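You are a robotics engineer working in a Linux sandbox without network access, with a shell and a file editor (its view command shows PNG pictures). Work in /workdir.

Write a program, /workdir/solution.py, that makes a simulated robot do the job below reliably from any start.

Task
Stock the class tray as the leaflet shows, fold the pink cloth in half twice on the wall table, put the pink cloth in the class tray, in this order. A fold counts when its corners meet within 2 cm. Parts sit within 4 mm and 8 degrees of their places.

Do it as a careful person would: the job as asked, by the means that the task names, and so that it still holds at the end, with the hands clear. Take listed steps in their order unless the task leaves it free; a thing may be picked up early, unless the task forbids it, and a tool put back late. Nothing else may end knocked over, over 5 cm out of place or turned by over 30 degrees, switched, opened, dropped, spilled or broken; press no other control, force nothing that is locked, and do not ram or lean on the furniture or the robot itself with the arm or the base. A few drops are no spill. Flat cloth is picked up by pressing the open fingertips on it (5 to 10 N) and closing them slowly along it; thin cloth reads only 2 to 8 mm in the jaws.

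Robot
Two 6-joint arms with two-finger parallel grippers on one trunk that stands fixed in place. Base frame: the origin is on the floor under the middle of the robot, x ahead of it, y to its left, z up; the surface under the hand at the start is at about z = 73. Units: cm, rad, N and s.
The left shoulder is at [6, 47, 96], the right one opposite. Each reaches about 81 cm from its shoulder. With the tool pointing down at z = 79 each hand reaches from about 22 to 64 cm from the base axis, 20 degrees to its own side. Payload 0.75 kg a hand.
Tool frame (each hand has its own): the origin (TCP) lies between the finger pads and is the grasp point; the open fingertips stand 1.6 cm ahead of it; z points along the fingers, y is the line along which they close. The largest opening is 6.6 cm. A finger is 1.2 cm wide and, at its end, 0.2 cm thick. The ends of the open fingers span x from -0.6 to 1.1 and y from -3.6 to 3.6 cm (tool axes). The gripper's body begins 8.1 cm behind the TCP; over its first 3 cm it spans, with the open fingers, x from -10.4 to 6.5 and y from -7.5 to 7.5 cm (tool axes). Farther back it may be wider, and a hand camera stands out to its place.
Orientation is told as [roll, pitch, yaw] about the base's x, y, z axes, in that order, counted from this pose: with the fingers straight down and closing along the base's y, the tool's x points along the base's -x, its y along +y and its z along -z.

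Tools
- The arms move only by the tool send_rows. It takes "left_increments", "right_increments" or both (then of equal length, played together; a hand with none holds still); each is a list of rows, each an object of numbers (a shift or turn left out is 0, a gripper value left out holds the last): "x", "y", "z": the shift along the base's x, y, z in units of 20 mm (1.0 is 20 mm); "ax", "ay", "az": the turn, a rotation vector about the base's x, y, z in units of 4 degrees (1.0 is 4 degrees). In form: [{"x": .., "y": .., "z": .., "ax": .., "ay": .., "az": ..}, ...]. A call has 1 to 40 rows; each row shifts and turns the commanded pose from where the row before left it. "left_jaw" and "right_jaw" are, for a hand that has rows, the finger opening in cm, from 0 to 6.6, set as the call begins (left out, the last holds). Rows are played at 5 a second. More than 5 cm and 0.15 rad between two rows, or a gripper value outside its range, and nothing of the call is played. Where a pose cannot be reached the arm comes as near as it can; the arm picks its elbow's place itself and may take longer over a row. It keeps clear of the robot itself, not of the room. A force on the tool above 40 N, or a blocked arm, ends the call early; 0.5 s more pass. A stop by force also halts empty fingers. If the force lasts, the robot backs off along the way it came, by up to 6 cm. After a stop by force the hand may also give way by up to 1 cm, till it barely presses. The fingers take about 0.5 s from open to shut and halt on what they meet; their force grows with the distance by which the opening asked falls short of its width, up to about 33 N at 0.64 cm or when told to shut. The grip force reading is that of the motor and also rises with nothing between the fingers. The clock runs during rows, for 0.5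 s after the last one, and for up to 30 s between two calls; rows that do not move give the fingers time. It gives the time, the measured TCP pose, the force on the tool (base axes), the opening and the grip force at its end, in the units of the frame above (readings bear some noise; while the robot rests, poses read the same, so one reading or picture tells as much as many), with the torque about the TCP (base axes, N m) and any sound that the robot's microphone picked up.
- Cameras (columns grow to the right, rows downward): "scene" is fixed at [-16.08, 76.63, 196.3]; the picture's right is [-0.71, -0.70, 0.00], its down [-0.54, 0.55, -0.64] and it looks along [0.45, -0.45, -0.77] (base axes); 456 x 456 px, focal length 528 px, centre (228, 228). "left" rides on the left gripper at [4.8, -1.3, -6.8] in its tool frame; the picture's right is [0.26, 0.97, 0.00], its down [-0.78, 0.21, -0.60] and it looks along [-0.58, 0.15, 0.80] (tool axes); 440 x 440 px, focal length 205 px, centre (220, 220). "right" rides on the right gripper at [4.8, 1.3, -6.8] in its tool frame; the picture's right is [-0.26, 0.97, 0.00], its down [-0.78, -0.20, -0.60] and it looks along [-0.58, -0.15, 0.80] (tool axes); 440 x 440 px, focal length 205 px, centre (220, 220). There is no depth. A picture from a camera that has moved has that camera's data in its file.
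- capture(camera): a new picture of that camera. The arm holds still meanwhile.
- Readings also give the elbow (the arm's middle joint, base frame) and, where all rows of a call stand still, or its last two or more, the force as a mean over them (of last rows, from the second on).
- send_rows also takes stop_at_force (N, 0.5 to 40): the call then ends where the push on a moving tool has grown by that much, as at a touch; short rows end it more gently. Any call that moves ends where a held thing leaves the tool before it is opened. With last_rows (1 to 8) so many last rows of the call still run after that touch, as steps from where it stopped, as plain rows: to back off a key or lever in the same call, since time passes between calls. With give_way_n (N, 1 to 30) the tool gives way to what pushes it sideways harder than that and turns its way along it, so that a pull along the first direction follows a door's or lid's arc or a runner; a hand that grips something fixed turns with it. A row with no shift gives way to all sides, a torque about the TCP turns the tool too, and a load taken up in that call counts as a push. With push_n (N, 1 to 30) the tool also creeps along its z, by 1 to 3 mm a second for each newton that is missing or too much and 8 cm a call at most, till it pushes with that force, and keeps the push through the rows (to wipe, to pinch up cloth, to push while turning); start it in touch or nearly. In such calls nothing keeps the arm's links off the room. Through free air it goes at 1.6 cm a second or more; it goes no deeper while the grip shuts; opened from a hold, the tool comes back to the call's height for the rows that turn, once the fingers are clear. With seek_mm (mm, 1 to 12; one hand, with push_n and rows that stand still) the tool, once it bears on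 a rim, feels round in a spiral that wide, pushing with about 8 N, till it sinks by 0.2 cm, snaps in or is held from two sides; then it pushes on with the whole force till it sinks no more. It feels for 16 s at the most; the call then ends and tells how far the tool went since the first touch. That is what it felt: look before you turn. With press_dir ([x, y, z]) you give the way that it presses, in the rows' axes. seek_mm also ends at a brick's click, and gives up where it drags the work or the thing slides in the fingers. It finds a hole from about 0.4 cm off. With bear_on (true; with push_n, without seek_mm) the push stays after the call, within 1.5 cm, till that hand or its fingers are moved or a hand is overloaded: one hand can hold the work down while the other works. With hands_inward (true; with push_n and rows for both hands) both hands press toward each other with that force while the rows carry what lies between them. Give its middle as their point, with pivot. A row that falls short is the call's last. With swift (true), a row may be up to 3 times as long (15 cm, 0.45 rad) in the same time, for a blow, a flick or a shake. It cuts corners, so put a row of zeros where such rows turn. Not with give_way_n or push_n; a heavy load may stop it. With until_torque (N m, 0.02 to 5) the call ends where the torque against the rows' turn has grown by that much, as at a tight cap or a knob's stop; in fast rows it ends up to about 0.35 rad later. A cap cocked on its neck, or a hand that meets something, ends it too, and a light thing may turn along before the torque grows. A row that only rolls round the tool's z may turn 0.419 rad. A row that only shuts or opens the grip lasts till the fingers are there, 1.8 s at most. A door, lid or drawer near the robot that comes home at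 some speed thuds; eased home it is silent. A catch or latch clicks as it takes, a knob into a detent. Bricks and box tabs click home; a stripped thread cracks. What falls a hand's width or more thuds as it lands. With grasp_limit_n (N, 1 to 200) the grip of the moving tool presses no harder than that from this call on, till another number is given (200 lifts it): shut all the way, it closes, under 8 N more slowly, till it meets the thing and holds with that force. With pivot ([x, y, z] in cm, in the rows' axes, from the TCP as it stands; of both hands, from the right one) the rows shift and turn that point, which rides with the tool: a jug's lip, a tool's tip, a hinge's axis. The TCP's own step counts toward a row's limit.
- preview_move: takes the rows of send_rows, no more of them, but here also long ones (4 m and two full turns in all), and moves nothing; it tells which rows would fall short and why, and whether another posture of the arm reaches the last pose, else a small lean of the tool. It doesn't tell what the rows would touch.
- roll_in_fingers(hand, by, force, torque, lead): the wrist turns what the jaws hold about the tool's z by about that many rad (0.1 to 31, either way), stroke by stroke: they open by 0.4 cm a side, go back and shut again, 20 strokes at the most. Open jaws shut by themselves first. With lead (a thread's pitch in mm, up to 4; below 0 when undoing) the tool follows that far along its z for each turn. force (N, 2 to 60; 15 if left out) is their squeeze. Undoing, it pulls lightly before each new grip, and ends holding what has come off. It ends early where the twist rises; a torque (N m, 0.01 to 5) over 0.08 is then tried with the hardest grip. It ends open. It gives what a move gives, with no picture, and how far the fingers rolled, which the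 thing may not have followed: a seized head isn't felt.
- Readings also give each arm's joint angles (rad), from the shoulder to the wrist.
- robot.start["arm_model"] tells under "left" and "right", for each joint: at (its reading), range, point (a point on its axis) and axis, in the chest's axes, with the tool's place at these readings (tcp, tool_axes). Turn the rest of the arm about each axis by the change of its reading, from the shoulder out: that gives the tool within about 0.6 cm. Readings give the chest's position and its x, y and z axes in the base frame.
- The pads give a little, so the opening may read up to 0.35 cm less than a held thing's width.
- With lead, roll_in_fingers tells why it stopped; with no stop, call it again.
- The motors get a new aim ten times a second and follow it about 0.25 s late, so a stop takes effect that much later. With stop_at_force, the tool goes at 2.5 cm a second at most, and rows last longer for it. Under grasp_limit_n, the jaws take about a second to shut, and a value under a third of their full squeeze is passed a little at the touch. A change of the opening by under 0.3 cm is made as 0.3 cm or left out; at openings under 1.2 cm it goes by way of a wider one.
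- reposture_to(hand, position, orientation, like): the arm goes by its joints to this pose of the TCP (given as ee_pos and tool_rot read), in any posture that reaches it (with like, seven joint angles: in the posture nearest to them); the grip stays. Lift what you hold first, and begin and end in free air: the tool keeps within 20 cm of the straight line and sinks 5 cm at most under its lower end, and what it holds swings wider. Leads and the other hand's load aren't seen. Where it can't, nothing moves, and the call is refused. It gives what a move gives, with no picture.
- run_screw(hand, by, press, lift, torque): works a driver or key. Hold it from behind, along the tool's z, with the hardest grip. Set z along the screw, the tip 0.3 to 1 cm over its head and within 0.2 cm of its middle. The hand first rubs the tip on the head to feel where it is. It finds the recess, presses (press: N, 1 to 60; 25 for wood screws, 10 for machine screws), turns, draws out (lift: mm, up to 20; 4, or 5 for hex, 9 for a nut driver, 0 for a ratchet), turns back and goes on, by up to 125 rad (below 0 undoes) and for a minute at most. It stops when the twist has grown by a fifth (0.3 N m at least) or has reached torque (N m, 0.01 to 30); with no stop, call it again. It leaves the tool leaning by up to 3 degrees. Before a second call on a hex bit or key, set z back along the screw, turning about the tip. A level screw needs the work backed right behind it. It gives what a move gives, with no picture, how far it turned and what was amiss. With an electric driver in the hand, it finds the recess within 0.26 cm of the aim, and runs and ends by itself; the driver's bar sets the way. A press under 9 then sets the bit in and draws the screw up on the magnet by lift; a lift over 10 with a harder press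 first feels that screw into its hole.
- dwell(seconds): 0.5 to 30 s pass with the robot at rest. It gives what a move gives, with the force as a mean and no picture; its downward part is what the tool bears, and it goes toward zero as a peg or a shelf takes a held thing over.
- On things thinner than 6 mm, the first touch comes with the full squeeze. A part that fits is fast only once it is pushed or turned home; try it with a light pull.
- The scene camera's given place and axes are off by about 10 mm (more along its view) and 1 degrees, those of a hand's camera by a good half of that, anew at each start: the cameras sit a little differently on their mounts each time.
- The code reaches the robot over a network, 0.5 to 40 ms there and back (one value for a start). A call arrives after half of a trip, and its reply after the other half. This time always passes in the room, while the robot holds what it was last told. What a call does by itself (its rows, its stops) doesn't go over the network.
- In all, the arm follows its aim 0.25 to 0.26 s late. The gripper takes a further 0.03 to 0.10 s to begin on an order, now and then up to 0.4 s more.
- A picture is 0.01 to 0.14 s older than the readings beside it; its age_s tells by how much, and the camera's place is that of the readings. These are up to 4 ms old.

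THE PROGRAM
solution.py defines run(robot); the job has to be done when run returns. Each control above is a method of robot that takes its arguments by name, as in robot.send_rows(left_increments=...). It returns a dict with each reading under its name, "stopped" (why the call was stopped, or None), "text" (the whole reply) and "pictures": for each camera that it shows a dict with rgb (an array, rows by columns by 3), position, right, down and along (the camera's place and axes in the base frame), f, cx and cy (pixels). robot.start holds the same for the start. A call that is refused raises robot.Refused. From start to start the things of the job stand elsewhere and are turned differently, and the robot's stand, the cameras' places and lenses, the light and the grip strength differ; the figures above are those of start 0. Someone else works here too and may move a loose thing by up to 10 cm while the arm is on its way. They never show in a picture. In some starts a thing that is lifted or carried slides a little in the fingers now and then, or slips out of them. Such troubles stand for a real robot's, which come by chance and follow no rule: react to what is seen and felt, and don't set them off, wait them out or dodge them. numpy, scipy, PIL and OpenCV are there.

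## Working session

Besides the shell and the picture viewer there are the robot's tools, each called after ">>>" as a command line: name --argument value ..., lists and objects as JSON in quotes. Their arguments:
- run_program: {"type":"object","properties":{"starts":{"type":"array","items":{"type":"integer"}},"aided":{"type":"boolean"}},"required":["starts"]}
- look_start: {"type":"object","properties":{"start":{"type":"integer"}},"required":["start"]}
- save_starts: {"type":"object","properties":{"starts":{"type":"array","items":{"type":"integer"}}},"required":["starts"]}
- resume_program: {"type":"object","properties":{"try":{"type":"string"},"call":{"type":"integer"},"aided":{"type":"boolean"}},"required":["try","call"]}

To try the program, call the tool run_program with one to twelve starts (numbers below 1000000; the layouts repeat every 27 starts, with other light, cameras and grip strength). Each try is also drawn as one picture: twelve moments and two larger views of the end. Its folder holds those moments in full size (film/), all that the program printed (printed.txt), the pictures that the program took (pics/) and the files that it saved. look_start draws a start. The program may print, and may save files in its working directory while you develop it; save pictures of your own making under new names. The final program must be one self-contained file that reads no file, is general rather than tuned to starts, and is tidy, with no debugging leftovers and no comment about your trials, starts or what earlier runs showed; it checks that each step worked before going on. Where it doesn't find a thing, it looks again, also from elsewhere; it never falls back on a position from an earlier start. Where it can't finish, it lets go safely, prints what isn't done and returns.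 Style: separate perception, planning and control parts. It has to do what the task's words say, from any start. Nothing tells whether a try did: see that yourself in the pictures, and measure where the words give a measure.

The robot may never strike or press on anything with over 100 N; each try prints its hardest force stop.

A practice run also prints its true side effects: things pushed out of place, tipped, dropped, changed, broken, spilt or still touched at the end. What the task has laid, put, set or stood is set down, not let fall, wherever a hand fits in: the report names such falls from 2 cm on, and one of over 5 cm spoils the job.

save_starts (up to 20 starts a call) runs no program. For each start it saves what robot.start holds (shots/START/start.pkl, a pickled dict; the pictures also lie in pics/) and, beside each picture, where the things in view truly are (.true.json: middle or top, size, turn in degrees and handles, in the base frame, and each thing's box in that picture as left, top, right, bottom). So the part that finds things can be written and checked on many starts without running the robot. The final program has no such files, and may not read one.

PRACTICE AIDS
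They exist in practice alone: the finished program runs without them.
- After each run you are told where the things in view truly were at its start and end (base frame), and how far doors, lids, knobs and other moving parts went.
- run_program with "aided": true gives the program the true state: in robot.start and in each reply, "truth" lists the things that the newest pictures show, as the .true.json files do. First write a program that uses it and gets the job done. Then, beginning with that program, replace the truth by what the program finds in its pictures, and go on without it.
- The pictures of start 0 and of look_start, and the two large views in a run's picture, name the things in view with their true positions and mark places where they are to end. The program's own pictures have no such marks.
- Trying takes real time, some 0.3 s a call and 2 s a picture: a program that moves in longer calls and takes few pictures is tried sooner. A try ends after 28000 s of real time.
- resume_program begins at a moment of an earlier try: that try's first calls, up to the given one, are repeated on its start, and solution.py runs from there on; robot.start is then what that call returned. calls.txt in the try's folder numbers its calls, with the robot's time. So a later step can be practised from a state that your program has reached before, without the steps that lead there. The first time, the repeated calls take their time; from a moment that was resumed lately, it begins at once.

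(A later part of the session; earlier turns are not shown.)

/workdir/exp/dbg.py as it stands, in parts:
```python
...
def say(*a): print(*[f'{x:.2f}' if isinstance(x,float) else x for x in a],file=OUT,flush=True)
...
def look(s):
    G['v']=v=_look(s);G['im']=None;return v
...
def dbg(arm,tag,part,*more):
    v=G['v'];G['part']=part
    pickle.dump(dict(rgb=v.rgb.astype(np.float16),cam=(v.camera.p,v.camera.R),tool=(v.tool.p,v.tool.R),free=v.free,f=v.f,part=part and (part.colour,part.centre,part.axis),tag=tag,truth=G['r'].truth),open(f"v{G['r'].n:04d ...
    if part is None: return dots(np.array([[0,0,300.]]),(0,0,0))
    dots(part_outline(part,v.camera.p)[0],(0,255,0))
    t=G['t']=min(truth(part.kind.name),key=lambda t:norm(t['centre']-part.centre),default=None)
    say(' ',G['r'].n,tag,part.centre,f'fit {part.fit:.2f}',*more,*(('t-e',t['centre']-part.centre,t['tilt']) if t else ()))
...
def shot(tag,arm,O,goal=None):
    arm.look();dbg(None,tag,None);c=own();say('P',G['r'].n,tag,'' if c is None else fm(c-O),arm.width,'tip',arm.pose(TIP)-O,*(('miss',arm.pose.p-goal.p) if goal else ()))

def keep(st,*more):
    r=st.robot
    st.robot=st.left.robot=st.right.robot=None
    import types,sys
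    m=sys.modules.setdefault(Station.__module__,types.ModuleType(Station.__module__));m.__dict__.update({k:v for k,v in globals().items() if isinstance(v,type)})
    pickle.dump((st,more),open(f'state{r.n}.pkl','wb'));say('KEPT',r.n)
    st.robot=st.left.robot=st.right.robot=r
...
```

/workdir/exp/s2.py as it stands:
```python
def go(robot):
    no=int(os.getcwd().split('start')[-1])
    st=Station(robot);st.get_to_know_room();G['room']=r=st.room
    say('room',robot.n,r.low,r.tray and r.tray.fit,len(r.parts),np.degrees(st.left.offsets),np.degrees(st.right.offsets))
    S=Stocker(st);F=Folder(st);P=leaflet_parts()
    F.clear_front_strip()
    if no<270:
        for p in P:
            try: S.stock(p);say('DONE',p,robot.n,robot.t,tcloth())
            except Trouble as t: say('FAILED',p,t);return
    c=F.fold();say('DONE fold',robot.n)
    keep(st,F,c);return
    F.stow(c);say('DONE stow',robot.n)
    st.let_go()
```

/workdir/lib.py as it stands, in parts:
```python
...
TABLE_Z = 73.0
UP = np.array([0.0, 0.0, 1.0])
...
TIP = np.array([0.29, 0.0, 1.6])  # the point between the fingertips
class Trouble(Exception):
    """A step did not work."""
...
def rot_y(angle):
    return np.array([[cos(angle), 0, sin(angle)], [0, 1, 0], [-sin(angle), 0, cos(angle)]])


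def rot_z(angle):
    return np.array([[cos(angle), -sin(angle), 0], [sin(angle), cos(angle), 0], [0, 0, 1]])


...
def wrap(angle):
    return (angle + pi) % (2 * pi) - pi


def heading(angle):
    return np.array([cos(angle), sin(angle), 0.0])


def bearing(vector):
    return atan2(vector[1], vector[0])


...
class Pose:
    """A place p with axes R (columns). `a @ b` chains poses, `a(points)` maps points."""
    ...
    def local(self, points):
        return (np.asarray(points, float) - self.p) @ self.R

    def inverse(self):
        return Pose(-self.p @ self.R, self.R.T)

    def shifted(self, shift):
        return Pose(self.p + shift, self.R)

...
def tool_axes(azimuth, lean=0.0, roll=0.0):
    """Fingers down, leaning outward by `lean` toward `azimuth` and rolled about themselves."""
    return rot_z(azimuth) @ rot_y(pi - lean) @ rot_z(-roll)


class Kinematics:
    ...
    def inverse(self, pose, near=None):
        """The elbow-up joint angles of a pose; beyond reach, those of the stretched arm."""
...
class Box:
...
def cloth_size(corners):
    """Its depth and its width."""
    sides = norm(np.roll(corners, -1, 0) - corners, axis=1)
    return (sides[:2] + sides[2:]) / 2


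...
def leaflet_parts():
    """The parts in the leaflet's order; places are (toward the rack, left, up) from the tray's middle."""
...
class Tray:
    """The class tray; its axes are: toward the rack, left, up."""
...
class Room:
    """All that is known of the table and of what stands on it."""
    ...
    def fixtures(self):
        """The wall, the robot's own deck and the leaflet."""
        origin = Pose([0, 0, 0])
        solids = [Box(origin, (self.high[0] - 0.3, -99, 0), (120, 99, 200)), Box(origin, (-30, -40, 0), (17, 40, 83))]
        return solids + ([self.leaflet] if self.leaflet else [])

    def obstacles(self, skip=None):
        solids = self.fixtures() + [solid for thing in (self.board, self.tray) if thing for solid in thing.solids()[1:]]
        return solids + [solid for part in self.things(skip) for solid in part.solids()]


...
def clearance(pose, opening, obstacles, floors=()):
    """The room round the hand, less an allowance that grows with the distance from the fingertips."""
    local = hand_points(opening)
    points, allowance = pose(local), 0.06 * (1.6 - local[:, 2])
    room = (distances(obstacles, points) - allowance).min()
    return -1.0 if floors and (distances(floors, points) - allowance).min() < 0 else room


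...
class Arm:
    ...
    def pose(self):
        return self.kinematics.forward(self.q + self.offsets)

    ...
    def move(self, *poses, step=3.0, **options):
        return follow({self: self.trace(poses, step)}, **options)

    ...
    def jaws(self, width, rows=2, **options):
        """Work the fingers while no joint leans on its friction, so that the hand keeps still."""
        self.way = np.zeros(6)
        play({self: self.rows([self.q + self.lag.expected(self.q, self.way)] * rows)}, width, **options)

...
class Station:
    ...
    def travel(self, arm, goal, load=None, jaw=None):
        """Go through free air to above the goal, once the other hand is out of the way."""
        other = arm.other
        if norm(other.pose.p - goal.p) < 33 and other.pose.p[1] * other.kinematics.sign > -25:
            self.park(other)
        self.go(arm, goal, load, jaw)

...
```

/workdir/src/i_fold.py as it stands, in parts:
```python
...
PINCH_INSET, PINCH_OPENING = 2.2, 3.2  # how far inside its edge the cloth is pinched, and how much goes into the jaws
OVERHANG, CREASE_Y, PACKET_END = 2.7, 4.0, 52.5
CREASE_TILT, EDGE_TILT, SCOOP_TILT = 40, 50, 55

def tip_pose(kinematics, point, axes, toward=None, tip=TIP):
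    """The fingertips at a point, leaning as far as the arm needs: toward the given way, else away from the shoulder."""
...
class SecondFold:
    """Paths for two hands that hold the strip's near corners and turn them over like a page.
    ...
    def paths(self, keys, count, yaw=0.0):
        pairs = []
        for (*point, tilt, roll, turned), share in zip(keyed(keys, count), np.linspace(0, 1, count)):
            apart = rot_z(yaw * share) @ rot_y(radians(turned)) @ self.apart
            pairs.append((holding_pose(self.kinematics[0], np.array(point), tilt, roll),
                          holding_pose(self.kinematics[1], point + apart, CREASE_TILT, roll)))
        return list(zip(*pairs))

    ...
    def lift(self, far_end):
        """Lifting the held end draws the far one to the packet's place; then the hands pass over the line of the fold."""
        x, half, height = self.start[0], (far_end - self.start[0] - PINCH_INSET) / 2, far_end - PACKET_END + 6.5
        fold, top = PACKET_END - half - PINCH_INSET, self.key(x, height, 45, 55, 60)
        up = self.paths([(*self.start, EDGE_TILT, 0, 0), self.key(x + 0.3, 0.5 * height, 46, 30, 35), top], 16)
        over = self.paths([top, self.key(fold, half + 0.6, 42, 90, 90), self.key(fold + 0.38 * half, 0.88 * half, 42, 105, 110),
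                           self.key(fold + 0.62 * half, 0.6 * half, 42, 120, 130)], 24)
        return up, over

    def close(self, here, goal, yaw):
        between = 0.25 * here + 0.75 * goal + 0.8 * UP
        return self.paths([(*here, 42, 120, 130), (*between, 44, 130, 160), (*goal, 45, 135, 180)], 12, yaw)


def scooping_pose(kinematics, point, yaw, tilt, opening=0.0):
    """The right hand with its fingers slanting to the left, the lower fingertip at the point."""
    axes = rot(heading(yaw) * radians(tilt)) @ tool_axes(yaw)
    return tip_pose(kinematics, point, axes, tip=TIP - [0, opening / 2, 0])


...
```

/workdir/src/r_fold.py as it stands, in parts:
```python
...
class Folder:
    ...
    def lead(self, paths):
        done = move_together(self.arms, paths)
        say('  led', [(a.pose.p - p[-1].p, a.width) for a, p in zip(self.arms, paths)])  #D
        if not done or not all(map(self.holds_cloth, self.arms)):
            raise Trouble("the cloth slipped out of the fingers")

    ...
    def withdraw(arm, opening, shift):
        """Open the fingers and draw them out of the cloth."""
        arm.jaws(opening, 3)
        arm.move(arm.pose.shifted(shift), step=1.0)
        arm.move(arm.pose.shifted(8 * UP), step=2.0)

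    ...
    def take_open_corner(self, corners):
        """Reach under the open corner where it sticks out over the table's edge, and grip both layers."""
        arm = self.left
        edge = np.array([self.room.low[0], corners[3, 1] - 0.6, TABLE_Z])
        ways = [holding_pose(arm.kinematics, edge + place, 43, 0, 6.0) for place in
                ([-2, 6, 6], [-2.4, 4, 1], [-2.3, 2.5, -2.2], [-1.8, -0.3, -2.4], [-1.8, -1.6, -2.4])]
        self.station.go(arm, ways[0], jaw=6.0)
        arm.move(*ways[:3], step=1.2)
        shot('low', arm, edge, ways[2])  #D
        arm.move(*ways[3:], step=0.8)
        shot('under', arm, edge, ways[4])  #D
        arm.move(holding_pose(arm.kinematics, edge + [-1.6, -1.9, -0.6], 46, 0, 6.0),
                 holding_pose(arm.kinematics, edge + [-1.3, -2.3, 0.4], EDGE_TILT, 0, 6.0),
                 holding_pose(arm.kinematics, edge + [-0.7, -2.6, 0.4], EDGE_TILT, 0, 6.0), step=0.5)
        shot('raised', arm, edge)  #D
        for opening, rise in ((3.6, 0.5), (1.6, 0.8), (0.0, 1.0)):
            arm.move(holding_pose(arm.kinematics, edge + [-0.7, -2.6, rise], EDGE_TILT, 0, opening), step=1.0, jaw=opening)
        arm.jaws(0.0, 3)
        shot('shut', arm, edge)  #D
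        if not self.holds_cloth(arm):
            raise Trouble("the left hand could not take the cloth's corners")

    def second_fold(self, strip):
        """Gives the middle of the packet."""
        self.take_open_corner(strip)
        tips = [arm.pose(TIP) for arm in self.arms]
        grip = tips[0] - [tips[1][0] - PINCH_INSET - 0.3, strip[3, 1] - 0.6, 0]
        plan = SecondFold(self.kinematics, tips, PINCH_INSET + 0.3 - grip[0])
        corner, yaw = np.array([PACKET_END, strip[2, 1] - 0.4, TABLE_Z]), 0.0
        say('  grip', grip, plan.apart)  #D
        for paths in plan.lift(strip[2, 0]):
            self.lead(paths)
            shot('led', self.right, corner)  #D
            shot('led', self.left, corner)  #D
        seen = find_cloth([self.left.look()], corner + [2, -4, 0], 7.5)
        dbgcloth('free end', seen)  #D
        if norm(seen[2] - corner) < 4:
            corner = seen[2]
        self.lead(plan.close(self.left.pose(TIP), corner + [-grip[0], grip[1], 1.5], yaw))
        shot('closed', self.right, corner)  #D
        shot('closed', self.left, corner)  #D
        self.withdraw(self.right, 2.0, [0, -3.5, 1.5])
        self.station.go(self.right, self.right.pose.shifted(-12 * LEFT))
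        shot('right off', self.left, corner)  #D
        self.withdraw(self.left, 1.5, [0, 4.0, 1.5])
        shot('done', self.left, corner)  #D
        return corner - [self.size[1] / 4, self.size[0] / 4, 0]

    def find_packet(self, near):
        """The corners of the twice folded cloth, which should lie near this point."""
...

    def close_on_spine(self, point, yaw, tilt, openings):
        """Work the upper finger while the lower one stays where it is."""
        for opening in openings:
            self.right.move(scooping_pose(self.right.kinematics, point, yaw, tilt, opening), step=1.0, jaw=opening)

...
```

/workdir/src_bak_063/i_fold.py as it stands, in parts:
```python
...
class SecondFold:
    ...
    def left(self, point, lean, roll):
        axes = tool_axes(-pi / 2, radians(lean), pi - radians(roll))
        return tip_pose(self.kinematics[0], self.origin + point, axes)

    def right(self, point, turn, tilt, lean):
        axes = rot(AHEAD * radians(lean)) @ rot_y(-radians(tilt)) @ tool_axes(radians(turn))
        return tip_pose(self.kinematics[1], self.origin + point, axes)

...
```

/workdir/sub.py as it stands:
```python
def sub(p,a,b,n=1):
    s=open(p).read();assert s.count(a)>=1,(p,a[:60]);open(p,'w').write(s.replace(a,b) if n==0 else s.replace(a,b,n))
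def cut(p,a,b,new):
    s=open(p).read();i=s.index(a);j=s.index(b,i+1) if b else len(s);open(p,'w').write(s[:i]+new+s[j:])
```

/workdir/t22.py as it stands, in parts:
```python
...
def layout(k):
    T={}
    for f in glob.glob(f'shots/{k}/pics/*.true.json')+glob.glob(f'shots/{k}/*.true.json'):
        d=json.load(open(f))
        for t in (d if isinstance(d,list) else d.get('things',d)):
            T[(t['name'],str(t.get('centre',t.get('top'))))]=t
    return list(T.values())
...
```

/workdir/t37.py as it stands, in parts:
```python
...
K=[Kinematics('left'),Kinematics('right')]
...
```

View /workdir/v/m.png

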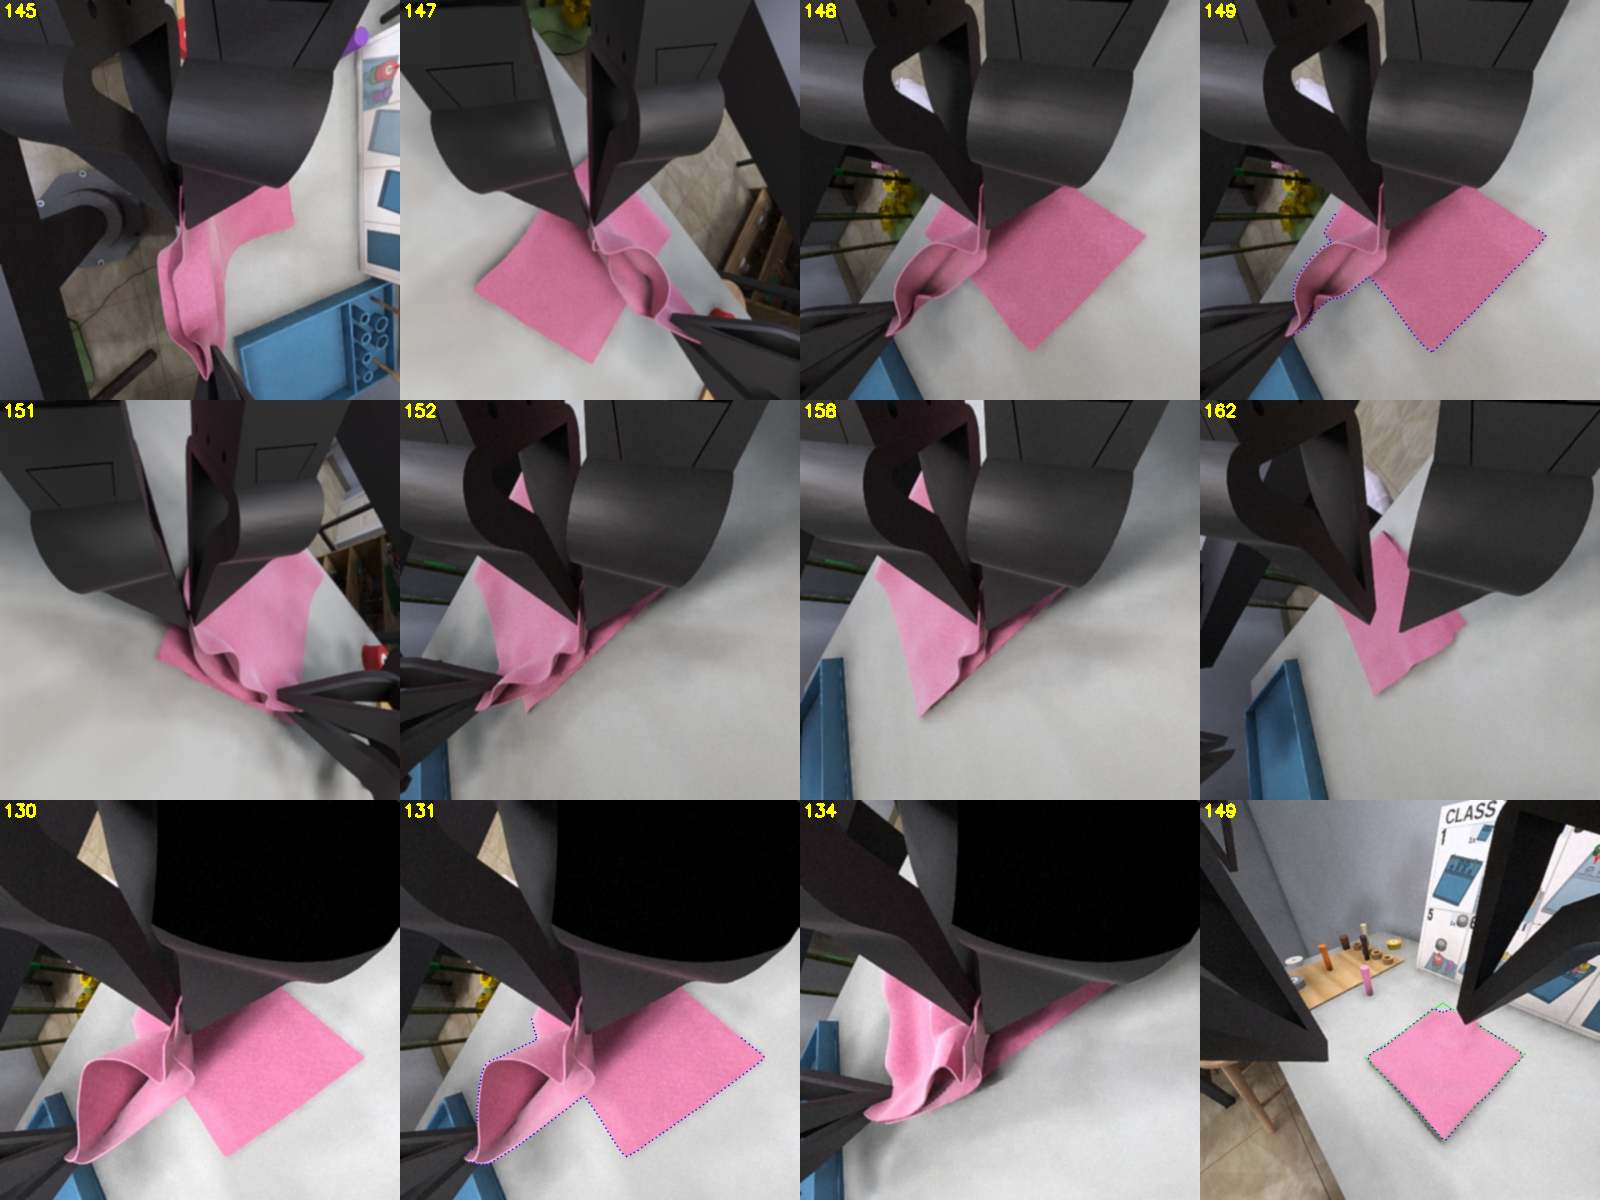

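```bash
cd /workdir && cat > e1.py <<'E'
from sub import *
p='src/i_fold.py'
sub(p,"= 2.7, 4.0, 52.5","= 3.0, 4.0, 53.0")
sub(p,"far_end - PACKET_END + 6.5","far_end - PACKET_END + 5.8")
sub(p,"CREASE_TILT, roll)))","CREASE_TILT, min(roll, 145))))")
sub(p,"[(*here, 42, 120, 130), (*between, 44, 130, 160), (*goal, 45, 135, 180)], 12, yaw","[(*here, 42, 120, 130), (*between, 46, 160, 160), (*goal, EDGE_TILT, 180, 180)], 16, yaw")
sub(p,"CREASE_TILT, EDGE_TILT, SCOOP_TILT = 40, 50, 55","CREASE_TILT, EDGE_TILT, SCOOP_TILT = 40, 50, 52")
cut(p,"def scooping_pose",None,'''def scooping_pose(kinematics, point, azimuth, tilt, opening=0.0):
    """The right hand with its fingers slanting toward the azimuth, the lower fingertip at the point."""
    return tip_pose(kinematics, point, tool_axes(azimuth, radians(tilt), -pi / 2), tip=TIP - [0, opening / 2, 0])


def plan_stowing(kinematics, tray, grip, azimuth, hang):
    """Two paths for the right hand: lift the packet by its spine and carry it over the tray, then lay it down to the right."""
    across = wrap(2 * bearing(tray.pose.R[:, 0])) / 2 + pi / 2
    middle = tray.pose([tray.COMPARTMENT, 0, tray.FLOOR])
    lift = [scooping_pose(kinematics, grip + ahead * heading(azimuth) + z * UP, azimuth, tilt)
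            for ahead, z, tilt in ((1, 4, 45), (5, 10, 35), (9, hang + 3.5, 20))]
    lay = [scooping_pose(kinematics, middle + v * heading(across) + z * UP, across, tilt)
           for v, z, tilt in ((11, hang + 3, 20), (9, hang + 0.8, 20), (5, hang - 2, 25), (-1, hang / 2, 35), (-5.8, 2.5, 45), (-6.2, 1.0, 45))]
    return lift + lay[:1], lay[1:]


''')
p='src/r_fold.py'
cut(p,"        grip = tips[0] - [tips","        for paths in plan.lift",'''        inset = tips[0][0] - strip[3, 0] - 0.7
        plan = SecondFold(self.kinematics, tips, PINCH_INSET + 0.2 - inset)
        corner, yaw = np.array([PACKET_END, strip[2, 1] + 1.5, TABLE_Z]), 0.0
        say('  grip', inset, plan.apart)  #D
''')
sub(p,"""            shot('led', self.right, corner)  #D
            shot('led', self.left, corner)  #D
""","")
sub(p,"corner + [2, -4, 0], 7.5)","corner + [6, -7, 0], 13.0)")
sub(p,"""            corner = seen[2]
        self.lead(plan.close(self.left.pose(TIP), corner + [-grip[0], grip[1], 1.5], yaw))
        shot('closed', self.right, corner)  #D
""","""            corner, yaw = seen[2], np.nan_to_num(bearing(seen[2] - seen[1]) - pi / 2)
        self.lead(plan.close(self.left.pose(TIP), corner + rot_z(yaw) @ [-inset - 0.7, -3.0, 1.2], yaw))
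""")
sub(p,"            shot('right off', self.left, corner)  #D\n","") if 0 else None
sub(p,"        shot('right off', self.left, corner)  #D\n","")
sub(p,"        shot('low', arm, edge, ways[2])  #D\n","")
sub(p,"        shot('raised', arm, edge)  #D\n","")
cut(p,"    def close_on_spine",None,'''    def work_upper_finger(self, point, azimuth, tilt, openings):
        """Open or shut the right hand while its lower finger stays where it is."""
        for opening in openings:
            self.right.move(scooping_pose(self.right.kinematics, point, azimuth, tilt, opening), step=1.0, jaw=opening)

    def scoop(self, corners):
        """Slip a finger under the packet's spine and grip it; gives the place and the azimuth of the grip."""
        arm, yaw = self.right, bearing(corners[1] + corners[2] - corners[0] - corners[3])
        spine, azimuth = (corners[0] + corners[3]) / 2, max(yaw, 0) + radians(15)
        before, under = (scooping_pose(arm.kinematics, spine + u * heading(azimuth), azimuth, SCOOP_TILT, 6.6) for u in (-1.5, 2.2))
        say('  clear', clearance(before, 6.6, self.room.fixtures()), arm.kinematics.inverse(before))  #D
        self.station.travel(arm, before, jaw=6.6)
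        arm.move(before.shifted(2.5 * UP), step=2.0)
        arm.move(before, step=1.0)
        say('  low', arm.pose.p - before.p, arm.force)  #D
        arm.move(under, step=0.6)
        say('  under', arm.pose.p - under.p, arm.force); shot('under', arm, spine)  #D
        grip = spine + 2.2 * heading(azimuth)
        for opening, rise in ((4.5, 0.85), (2.5, 1.35), (1.2, 1.7), (0.0, 1.7)):
            self.work_upper_finger(grip + rise * UP, azimuth, SCOOP_TILT, [opening])
        arm.jaws(0.0, 3)
        shot('spine', arm, spine)  #D
        return grip, azimuth

    def stow(self, corners):
        arm, tray = self.right, self.room.tray
        for _ in range(3):
            grip, azimuth = self.scoop(corners)
            if arm.width > 0.05:
                break
            self.withdraw(arm, 3.0, 0.5 * UP - 3.5 * heading(azimuth))
            corners = self.find_packet(corners.mean(0))
        for path in plan_stowing(arm.kinematics, tray, grip, azimuth, cloth_size(corners)[0] - 2.2):
            if not arm.move(*path, step=1.2) or arm.width < 0.05:
                raise Trouble("the cloth slipped out of the fingers")
            shot('stow', arm, tray.pose([tray.COMPARTMENT, 0, 0])); self.left.look(); dbg(None, '', None)  #D
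        azimuth = bearing(path[-1].R[:, 2])
        self.work_upper_finger(path[-1](TIP), azimuth, 45, (1.5, 3.0))
        arm.move(arm.pose.shifted(2.5 * UP - 3.5 * heading(azimuth)), step=1.0)
        corners = self.find_packet(tray.pose([tray.COMPARTMENT, 0, 0]))
        say('stowed', tray.pose.local(corners)[:, :2].ravel())  #D


''')
p='exp/s2.py'
sub(p,"keep(st,F,c);return","keep(st,F,c)")
E
python e1.py && python build.py exp/dbg.py exp/s2.py && cat >> t37.py <<'E'
print('stow')
for k in range(27):
    T=layout(k);t=[t for t in T if 'class tray' in t['name'] and 'centre' in t][0];xf=32.25 if k in(0,1,2,4,5,9,10,14,15,16,17,18,20,23,24,26) else 27.25
    tray=Tray(Pose([*t['centre'][:2],73.3],rot_z(radians(t['yaw']+90))))
    room=Room(np.array([xf,-45,73]),np.array([xf+47.5,55,73]),None,Box(Pose([xf+34.75,5,73],rot_y(radians(15))),(-0.4,-22,0),(12,22,32)));room.tray=tray
    room.stocked=leaflet_parts()
    b=scooping_pose(K[1],np.array([34.5,9.5,73.1]),radians(15),52,6.6)
    a,c=plan_stowing(K[1],tray,np.array([38,10,73.]),radians(15),15);P=a+c;q=np.array([K[1].inverse(p) for p in P])
    print(k,tray.pose([-5.75,0,0])[:2].round(0),round(clearance(b,6.6,room.fixtures()),1),'q4',q[:,4].round(1),'q3',q[:,3].round(1),'cl',np.round([clearance(p,3.0,room.obstacles()) for p in P[3:]],1))
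E
OMP_NUM_THREADS=1 python t37.py | grep -E "close|^[0-9]+ \["
```

```text
   close  q5 1.9..2.6 q4 0.66..0.73 q3 1.4 step 0.07 lean 43..50 (50) cl 7.5 tb 1.9
   close  q5 2.6..2.9 q4 0.64..0.68 q3 0.8 step 0.08 lean 40..40 (40) cl 7.5 tb 1.9
   close  q5 1.9..2.6 q4 0.66..0.73 q3 1.4 step 0.07 lean 43..50 (50) cl 6.4 tb 1.9
   close  q5 2.6..2.9 q4 0.64..0.68 q3 0.8 step 0.08 lean 40..40 (40) cl 6.7 tb 1.9
0 [ 48. -29.] 1.1 q4 [0.8 1.  0.8 1.1 1.1 1.  0.9 1.  1. ] q3 [-0.9 -0.6 -0.4  0.3  0.4  0.5  0.8  1.   1. ] cl [ 7.5  7.5  7.5  7.2  1.  -0.2]
1 [ 53. -31.] 1.1 q4 [0.8 1.  0.8 1.3 1.2 1.1 1.1 1.1 1.1] q3 [-0.9 -0.6 -0.4  0.3  0.4  0.5  0.7  0.9  0.9] cl [ 7.5  7.5  7.5  7.2  1.  -0.2]
2 [ 51. -25.] 1.1 q4 [0.8 1.  0.8 1.3 1.2 1.1 1.  1.1 1.1] q3 [-0.9 -0.6 -0.4  0.3  0.3  0.5  0.7  0.9  1. ] cl [ 7.5  7.5  7.5  7.2  1.  -0.2]
3 [ 46. -32.] 1.1 q4 [0.8 1.  0.8 1.1 1.1 1.  0.9 1.  1. ] q3 [-0.9 -0.6 -0.4  0.4  0.4  0.5  0.8  1.   1. ] cl [ 7.5  7.5  7.5  7.2  1.  -0.2]
4 [ 49. -30.] 1.1 q4 [0.8 1.  0.8 1.2 1.1 1.  1.  1.1 1.1] q3 [-0.9 -0.6 -0.4  0.3  0.4  0.5  0.8  0.9  0.9] cl [ 7.5  7.5  7.5  7.2  1.  -0.2]
5 [ 52. -26.] 1.1 q4 [0.8 1.  0.8 1.3 1.2 1.1 1.  1.1 1.1] q3 [-0.9 -0.6 -0.4  0.3  0.3  0.5  0.7  0.9  0.9] cl [ 7.5  7.5  7.5  7.2  1.  -0.2]
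6 [ 60. -34.] 1.1 q4 [0.8 1.  0.8 1.5 1.4 1.4 1.3 1.4 1.4] q3 [-0.9 -0.6 -0.4  0.3  0.3  0.4  0.6  0.8  0.8] cl [ 3.5  3.3  2.8  1.9  1.  -0.2]
7 [ 49. -27.] 1.1 q4 [0.8 1.  0.8 1.2 1.1 1.  0.9 1.  1. ] q3 [-0.9 -0.6 -0.4  0.3  0.3  0.5  0.8  1.   1. ] cl [ 7.5  7.5  7.5  7.2  1.  -0.2]
8 [ 46. -34.] 1.1 q4 [0.8 1.  0.8 1.1 1.1 1.  1.  1.1 1.1] q3 [-0.9 -0.6 -0.4  0.4  0.4  0.5  0.8  0.9  0.9] cl [ 7.5  7.5  7.5  7.2  1.  -0.2]
9 [ 50. -29.] 1.1 q4 [0.8 1.  0.8 1.2 1.1 1.  1.  1.1 1.1] q3 [-0.9 -0.6 -0.4  0.3  0.4  0.5  0.8  0.9  0.9] cl [ 7.5  7.5  7.5  7.2  1.  -0.2]
10 [ 51. -39.] 1.1 q4 [0.8 1.  0.8 1.2 1.2 1.1 1.1 1.2 1.2] q3 [-0.9 -0.6 -0.4  0.4  0.4  0.5  0.7  0.8  0.8] cl [ 7.5  7.5  7.5  7.2  1.  -0.2]
11 [ 44. -26.] 1.1 q4 [0.8 1.  0.8 1.1 1.  0.9 0.8 0.9 0.9] q3 [-0.9 -0.6 -0.4  0.3  0.4  0.5  0.9  1.1  1.1] cl [ 7.5  7.5  7.5  7.2  1.  -0.2]
12 [ 42. -36.] 1.1 q4 [0.8 1.  0.8 1.1 1.  1.  1.  1.1 1.1] q3 [-0.9 -0.6 -0.4  0.4  0.4  0.5  0.8  0.9  0.9] cl [ 7.5  7.5  7.5  7.2  1.  -0.2]
13 [ 44. -35.] 1.1 q4 [0.8 1.  0.8 1.1 1.  0.9 0.9 1.  1. ] q3 [-0.9 -0.6 -0.4  0.4  0.4  0.5  0.8  1.   1. ] cl [ 7.5  7.5  7.5  7.2  1.  -0.2]
14 [ 48. -29.] 1.1 q4 [0.8 1.  0.8 1.2 1.1 1.  0.9 1.  1. ] q3 [-0.9 -0.6 -0.4  0.3  0.4  0.5  0.8  1.   1. ] cl [ 7.5  7.5  7.5  7.2  1.  -0.2]
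15 [ 49. -29.] 1.1 q4 [0.8 1.  0.8 1.2 1.1 1.  1.  1.  1. ] q3 [-0.9 -0.6 -0.4  0.3  0.4  0.5  0.8  0.9  1. ] cl [ 7.5  7.5  7.5  7.2  1.  -0.2]
16 [ 49. -31.] 1.1 q4 [0.8 1.  0.8 1.2 1.1 1.1 1.1 1.1 1.1] q3 [-0.9 -0.6 -0.4  0.4  0.4  0.5  0.7  0.9  0.9] cl [ 7.5  7.5  7.5  7.2  1.  -0.2]
17 [ 49. -29.] 1.1 q4 [0.8 1.  0.8 1.2 1.1 1.  1.  1.1 1.1] q3 [-0.9 -0.6 -0.4  0.3  0.4  0.5  0.8  0.9  0.9] cl [ 7.5  7.5  7.5  7.2  1.  -0.2]
18 [ 47. -30.] 1.1 q4 [0.8 1.  0.8 1.1 1.1 1.  0.9 1.  1. ] q3 [-0.9 -0.6 -0.4  0.3  0.4  0.5  0.8  1.   1. ] cl [ 7.5  7.5  7.5  7.2  1.  -0.2]
19 [ 48. -27.] 1.1 q4 [0.8 1.  0.8 1.2 1.1 1.  0.9 1.  1. ] q3 [-0.9 -0.6 -0.4  0.3  0.4  0.5  0.8  1.   1. ] cl [ 7.5  7.5  7.5  7.2  1.  -0.2]
20 [ 47. -34.] 1.1 q4 [0.8 1.  0.8 1.1 1.1 1.  1.  1.  1. ] q3 [-0.9 -0.6 -0.4  0.4  0.4  0.5  0.8  0.9  0.9] cl [ 7.5  7.5  7.5  7.2  1.  -0.2]
21 [ 41. -35.] 1.1 q4 [0.8 1.  0.8 1.  1.  0.9 0.9 1.  1. ] q3 [-0.9 -0.6 -0.4  0.4  0.4  0.6  0.8  1.   1. ] cl [ 7.5  7.5  7.5  7.2  1.  -0.2]
22 [ 49. -24.] 1.1 q4 [0.8 1.  0.8 1.2 1.1 0.9 0.8 0.9 0.9] q3 [-0.9 -0.6 -0.4  0.3  0.3  0.5  0.8  1.1  1.1] cl [ 7.5  7.5  7.5  7.2  1.  -0.2]
23 [ 50. -21.] 1.1 q4 [0.8 1.  0.8 1.3 1.2 1.  0.9 0.9 0.9] q3 [-0.9 -0.6 -0.4  0.3  0.3  0.5  0.8  1.1  1.1] cl [ 7.5  7.5  7.5  7.2  1.  -0.2]
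24 [ 54. -28.] 1.1 q4 [0.8 1.  0.8 1.3 1.2 1.1 1.  1.  1. ] q3 [-0.9 -0.6 -0.4  0.3  0.3  0.5  0.8  1.   1. ] cl [ 7.5  7.5  7.5  7.2  1.  -0.2]
25 [ 61. -41.] 1.1 q4 [0.8 1.  0.8 1.5 1.4 1.3 1.2 1.3 1.3] q3 [-0.9 -0.6 -0.4  0.3  0.3  0.4  0.7  0.8  0.8] cl [ 0.9  1.2  1.9  3.   1.  -0.2]
26 [ 54. -29.] 1.1 q4 [0.8 1.  0.8 1.3 1.2 1.1 1.  1.  1. ] q3 [-0.9 -0.6 -0.4  0.3  0.3  0.5  0.8  1.   1. ] cl [ 7.5  7.5  7.5  7.2  1.  -0.2]
```

>>> run_program --starts '[272,277,281,292,293]' --aided true

```text
start 272: the program ran to its end; ended at 361 s after 242 calls; force stops 0; side effects: none; picture: runs/067_start272/film.png
truly, at the start (base frame, cm): class tray middle [57.0, -24.6, 76.4], turned -87.0 degrees; ribbon spool middle [52.1, 56.9, 73.9], turned 166.0 degrees; ribbon spool middle [74.0, 44.2, 73.9], turned -91.0 degrees; ribbon spool middle [38.1, 32.3, 73.9], turned -172.0 degrees; ribbon spool middle [50.8, 49.8, 74.5], turned 129.0 degrees; ribbon spool middle [72.7, 52.5, 73.9], turned -101.0 degrees; stamen tube middle [74.0, 36.9, 76.4], turned 88.0 degrees; stamen tube middle [34.1, 54.3, 76.4], turned -94.0 degrees; stamen tube middle [52.4, 30.9, 76.4], turned -92.0 degrees; stamen tube middle [66.8, 39.8, 77.0], turned 174.0 degrees; tint pot middle [63.2, 31.4, 75.1], turned 22.0 degrees; tint pot middle [40.2, 46.0, 75.7], turned -87.0 degrees; pink cloth middle [48.8, 8.4, 73.1], its own corners [[35.8, 25.7, 73.1], [33.9, -7.5, 73.1], [61.6, -8.4, 73.1], [63.6, 23.6, 73.1]], 100% lying open; wall table top [56.0, 10.0, 73.0], turned -90.0 degrees; class tray top [51.2, -24.9, 73.5], turned -87.0 degrees; parts board middle [52.2, 44.5, 74.1], turned -90.0 degrees
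truly, at the end (base frame, cm): class tray middle [57.4, -24.6, 76.4], turned -87.0 degrees; ribbon spool middle [52.1, 56.9, 73.9], turned 166.0 degrees; ribbon spool middle [74.0, 44.2, 73.9], turned -91.0 degrees; ribbon spool middle [38.1, 32.3, 73.9], turned -172.0 degrees; ribbon spool middle [50.8, 49.8, 74.5], turned 129.0 degrees; ribbon spool middle [72.7, 52.5, 73.9], turned -101.0 degrees; stamen tube middle [74.0, 36.9, 76.4], turned 88.0 degrees; stamen tube middle [34.1, 54.3, 76.4], turned -94.0 degrees; stamen tube middle [53.1, 33.6, 74.2], turned 163.0 degrees; stamen tube middle [66.8, 39.8, 77.0], turned 174.0 degrees; tint pot middle [63.2, 31.4, 75.1], turned 22.0 degrees; tint pot middle [40.2, 46.0, 75.7], turned -87.0 degrees; pink cloth middle [45.9, 10.6, 73.3], its own corners [[53.4, 18.1, 73.2], [53.3, 17.2, 73.3], [53.7, 16.6, 73.5], [53.0, 17.7, 73.1]], 27% lying open; wall table top [56.0, 10.0, 73.0], turned -90.0 degrees; class tray top [51.7, -25.0, 73.5], turned -87.0 degrees; parts board middle [52.2, 44.5, 74.1], turned -90.0 degrees

start 277: the program ran to its end; ended at 285 s after 192 calls; force stops 0; side effects: none; picture: runs/067_start277/film.png
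truly, at the start (base frame, cm): class tray middle [54.5, -26.6, 76.4], turned -91.0 degrees; ribbon spool middle [42.5, 40.8, 74.5], turned -165.0 degrees; ribbon spool middle [68.8, 44.6, 73.9], turned -164.0 degrees; ribbon spool middle [32.8, 49.5, 74.5], turned 48.0 degrees; ribbon spool middle [31.1, 57.0, 73.9], turned -33.0 degrees; ribbon spool middle [52.8, 47.0, 74.5], turned -5.0 degrees; stamen tube middle [53.0, 30.0, 76.4], turned -48.0 degrees; stamen tube middle [38.2, 56.5, 76.4], turned -63.0 degrees; stamen tube middle [51.9, 41.3, 77.0], turned -133.0 degrees; stamen tube middle [69.1, 54.2, 76.4], turned -60.0 degrees; tint pot middle [43.8, 56.1, 75.1], turned -10.0 degrees; tint pot middle [46.5, 31.4, 74.3], turned 5.0 degrees; pink cloth middle [42.4, 10.4, 73.1], its own corners [[28.1, 26.6, 73.1], [28.8, -6.6, 73.1], [56.5, -5.4, 73.1], [56.0, 26.7, 73.1]], 98% lying open; wall table top [51.0, 10.0, 73.0], turned -90.0 degrees; class tray top [48.8, -26.5, 73.5], turned -91.0 degrees; parts board middle [47.2, 44.5, 74.1], turned -90.0 degrees
truly, at the end (base frame, cm): class tray middle [54.5, -26.6, 76.4], turned -91.0 degrees; ribbon spool middle [42.5, 40.8, 74.5], turned -165.0 degrees; ribbon spool middle [68.8, 44.6, 73.9], turned -164.0 degrees; ribbon spool middle [32.8, 49.5, 74.5], turned 48.0 degrees; ribbon spool middle [31.1, 57.0, 73.9], turned -33.0 degrees; ribbon spool middle [52.8, 47.0, 74.5], turned -5.0 degrees; stamen tube middle [53.0, 30.0, 76.4], turned -48.0 degrees; stamen tube middle [38.2, 56.5, 76.4], turned -63.0 degrees; stamen tube middle [51.9, 41.3, 77.0], turned -133.0 degrees; stamen tube middle [69.1, 54.2, 76.4], turned -60.0 degrees; tint pot middle [43.8, 56.1, 75.1], turned -10.0 degrees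; tint pot middle [46.5, 31.4, 74.3], turned 5.0 degrees; pink cloth middle [47.0, 3.5, 73.4], its own corners [[48.3, 13.7, 73.1], [48.4, 14.1, 73.3], [48.8, 12.8, 74.3], [48.3, 13.2, 73.1]], 26% lying open; wall table top [51.0, 10.0, 73.0], turned -90.0 degrees; class tray top [48.8, -26.5, 73.5], turned -91.0 degrees; parts board middle [47.2, 44.5, 74.1], turned -90.0 degrees

start 281: the program ran to its end; ended at 293 s after 195 calls; force stops 0; side effects: none; picture: runs/067_start281/film.png
truly, at the start (base frame, cm): class tray middle [49.5, -26.5, 76.4], turned -91.0 degrees; ribbon spool middle [32.8, 58.9, 73.9], turned -67.0 degrees; ribbon spool middle [41.3, 57.9, 73.9], turned 71.0 degrees; ribbon spool middle [29.8, 48.5, 74.2], turned 97.0 degrees; ribbon spool middle [67.4, 44.4, 73.9], turned 115.0 degrees; ribbon spool middle [36.9, 45.5, 74.5], turned -173.0 degrees; stamen tube middle [56.1, 43.2, 77.0], turned -44.0 degrees; stamen tube middle [46.2, 46.2, 77.0], turned 144.0 degrees; stamen tube middle [61.6, 50.9, 77.0], turned -179.0 degrees; stamen tube middle [47.2, 30.2, 76.4], turned 177.0 degrees; tint pot middle [32.6, 31.5, 74.3], turned -171.0 degrees; tint pot middle [56.9, 56.0, 75.1], turned -115.0 degrees; pink cloth middle [44.3, 8.7, 73.1], its own corners [[29.0, 24.0, 73.1], [31.8, -9.1, 73.1], [59.3, -6.2, 73.1], [56.8, 25.8, 73.1]], 99% lying open; wall table top [51.0, 10.0, 73.0], turned -90.0 degrees; class tray top [43.7, -26.4, 73.5], turned -91.0 degrees; parts board middle [47.2, 44.5, 74.1], turned -90.0 degrees
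truly, at the end (base frame, cm): class tray middle [49.5, -26.5, 76.4], turned -91.0 degrees; ribbon spool middle [32.8, 58.9, 73.9], turned -67.0 degrees; ribbon spool middle [41.3, 57.9, 73.9], turned 71.0 degrees; ribbon spool middle [29.8, 48.5, 74.2], turned 97.0 degrees; ribbon spool middle [67.4, 44.4, 73.9], turned 115.0 degrees; ribbon spool middle [36.9, 45.5, 74.5], turned -173.0 degrees; stamen tube middle [56.1, 43.2, 77.0], turned -44.0 degrees; stamen tube middle [46.2, 46.2, 77.0], turned 144.0 degrees; stamen tube middle [61.6, 50.9, 77.0], turned -179.0 degrees; stamen tube middle [47.1, 33.0, 74.2], turned -171.0 degrees; tint pot middle [32.6, 31.5, 74.3], turned -171.0 degrees; tint pot middle [56.9, 56.0, 75.1], turned -115.0 degrees; pink cloth middle [41.0, 1.7, 73.2], its own corners [[42.6, 12.2, 73.2], [42.6, 12.2, 73.3], [41.8, 11.7, 73.5], [42.5, 11.6, 73.1]], 27% lying open; wall table top [51.0, 10.0, 73.0], turned -90.0 degrees; class tray top [43.7, -26.4, 73.5], turned -91.0 degrees; parts board middle [47.2, 44.5, 74.1], turned -90.0 degrees

start 292: the program ran to its end; ended at 322 s after 218 calls; force stops 0; side effects: none; picture: runs/067_start292/film.png
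truly, at the start (base frame, cm): class tray middle [54.3, -24.3, 76.4], turned -95.0 degrees; ribbon spool middle [35.4, 58.7, 73.9], turned -33.0 degrees; ribbon spool middle [53.8, 50.0, 74.5], turned 6.0 degrees; ribbon spool middle [53.1, 34.0, 74.3], turned 131.0 degrees; ribbon spool middle [56.6, 57.0, 73.9], turned -15.0 degrees; ribbon spool middle [70.0, 44.6, 73.9], turned 56.0 degrees; stamen tube middle [42.6, 41.8, 77.0], turned -9.0 degrees; stamen tube middle [40.9, 37.4, 77.0], turned -140.0 degrees; stamen tube middle [44.9, 57.4, 73.8], turned 178.0 degrees; stamen tube middle [28.8, 45.8, 76.4], turned 126.0 degrees; tint pot middle [70.8, 54.0, 75.1], turned -32.0 degrees; tint pot middle [43.4, 31.2, 75.1], turned -124.0 degrees; pink cloth middle [45.2, 8.9, 73.1], its own corners [[31.4, 25.5, 73.1], [31.2, -7.7, 73.1], [58.9, -7.3, 73.1], [59.2, 24.8, 73.1]], 100% lying open; wall table top [51.1, 10.0, 73.0], turned -90.0 degrees; class tray top [48.5, -23.8, 73.5], turned -95.0 degrees; parts board middle [47.2, 44.5, 74.1], turned -90.0 degrees
truly, at the end (base frame, cm): class tray middle [54.6, -24.3, 76.4], turned -95.0 degrees; ribbon spool middle [35.4, 58.7, 73.9], turned -33.0 degrees; ribbon spool middle [53.8, 50.0, 74.5], turned 6.0 degrees; ribbon spool middle [53.1, 34.0, 74.3], turned 131.0 degrees; ribbon spool middle [56.6, 57.0, 73.9], turned -15.0 degrees; ribbon spool middle [70.0, 44.6, 73.9], turned 56.0 degrees; stamen tube middle [42.6, 41.8, 77.0], turned -9.0 degrees; stamen tube middle [40.9, 37.4, 77.0], turned -140.0 degrees; stamen tube middle [44.9, 57.4, 73.8], turned 178.0 degrees; stamen tube middle [28.8, 45.8, 76.4], turned 126.0 degrees; tint pot middle [70.8, 54.0, 75.1], turned -32.0 degrees; tint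 pot middle [43.4, 31.2, 75.1], turned -124.0 degrees; pink cloth middle [46.2, 10.2, 73.6], its own corners [[54.4, 17.3, 73.1], [54.1, 16.2, 74.0], [43.1, 13.2, 73.9], [53.8, 16.7, 73.1]], 26% lying open; wall table top [51.1, 10.0, 73.0], turned -90.0 degrees; class tray top [48.8, -23.8, 73.5], turned -95.0 degrees; parts board middle [47.2, 44.5, 74.1], turned -90.0 degrees

start 293: the program ran to its end; ended at 389 s after 246 calls; force stops 0; side effects: none; picture: runs/067_start293/film.png
truly, at the start (base frame, cm): class tray middle [55.7, -20.7, 76.4], turned -91.0 degrees; ribbon spool middle [69.5, 57.5, 74.3], turned 158.0 degrees; ribbon spool middle [49.0, 54.2, 74.5], turned 179.0 degrees; ribbon spool middle [42.8, 47.9, 74.5], turned 98.0 degrees; ribbon spool middle [74.3, 46.3, 73.9], turned -63.0 degrees; ribbon spool middle [35.3, 39.9, 74.2], turned -149.0 degrees; stamen tube middle [62.2, 34.5, 76.4], turned 38.0 degrees; stamen tube middle [55.9, 35.6, 76.4], turned -157.0 degrees; stamen tube middle [50.5, 36.3, 76.4], turned -178.0 degrees; stamen tube middle [57.7, 48.9, 77.0], turned 56.0 degrees; tint pot middle [38.9, 63.0, 75.1], turned -73.0 degrees; tint pot middle [43.8, 35.3, 75.1], turned -28.0 degrees; pink cloth middle [51.1, 11.5, 73.1], its own corners [[37.4, 28.2, 73.1], [36.9, -5.0, 73.1], [64.6, -4.8, 73.1], [65.2, 27.3, 73.1]], 100% lying open; wall table top [56.1, 15.0, 73.0], turned -90.0 degrees; class tray top [49.9, -20.6, 73.5], turned -91.0 degrees; parts board middle [52.9, 49.6, 74.1], turned -91.0 degrees
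truly, at the end (base frame, cm): class tray middle [55.9, -20.7, 76.4], turned -91.0 degrees; ribbon spool middle [69.5, 57.5, 74.3], turned 158.0 degrees; ribbon spool middle [49.0, 54.2, 74.5], turned 179.0 degrees; ribbon spool middle [42.8, 47.9, 74.5], turned 98.0 degrees; ribbon spool middle [74.3, 46.3, 73.9], turned -63.0 degrees; ribbon spool middle [35.3, 39.9, 74.2], turned -149.0 degrees; stamen tube middle [62.2, 34.5, 76.4], turned 38.0 degrees; stamen tube middle [55.9, 35.6, 76.4], turned -157.0 degrees; stamen tube middle [50.5, 36.3, 76.4], turned -178.0 degrees; stamen tube middle [57.7, 48.9, 77.0], turned 56.0 degrees; tint pot middle [38.9, 63.0, 75.1], turned -73.0 degrees; tint pot middle [43.8, 35.3, 75.1], turned -28.0 degrees; pink cloth middle [50.1, 8.2, 73.5], its own corners [[58.6, 16.6, 73.1], [58.3, 14.7, 73.2], [46.7, 3.2, 73.7], [56.6, 16.2, 73.1]], 28% lying open; class tray top [50.2, -20.6, 73.5], turned -91.0 degrees; parts board middle [52.9, 49.6, 74.1], turned -91.0 degrees
```

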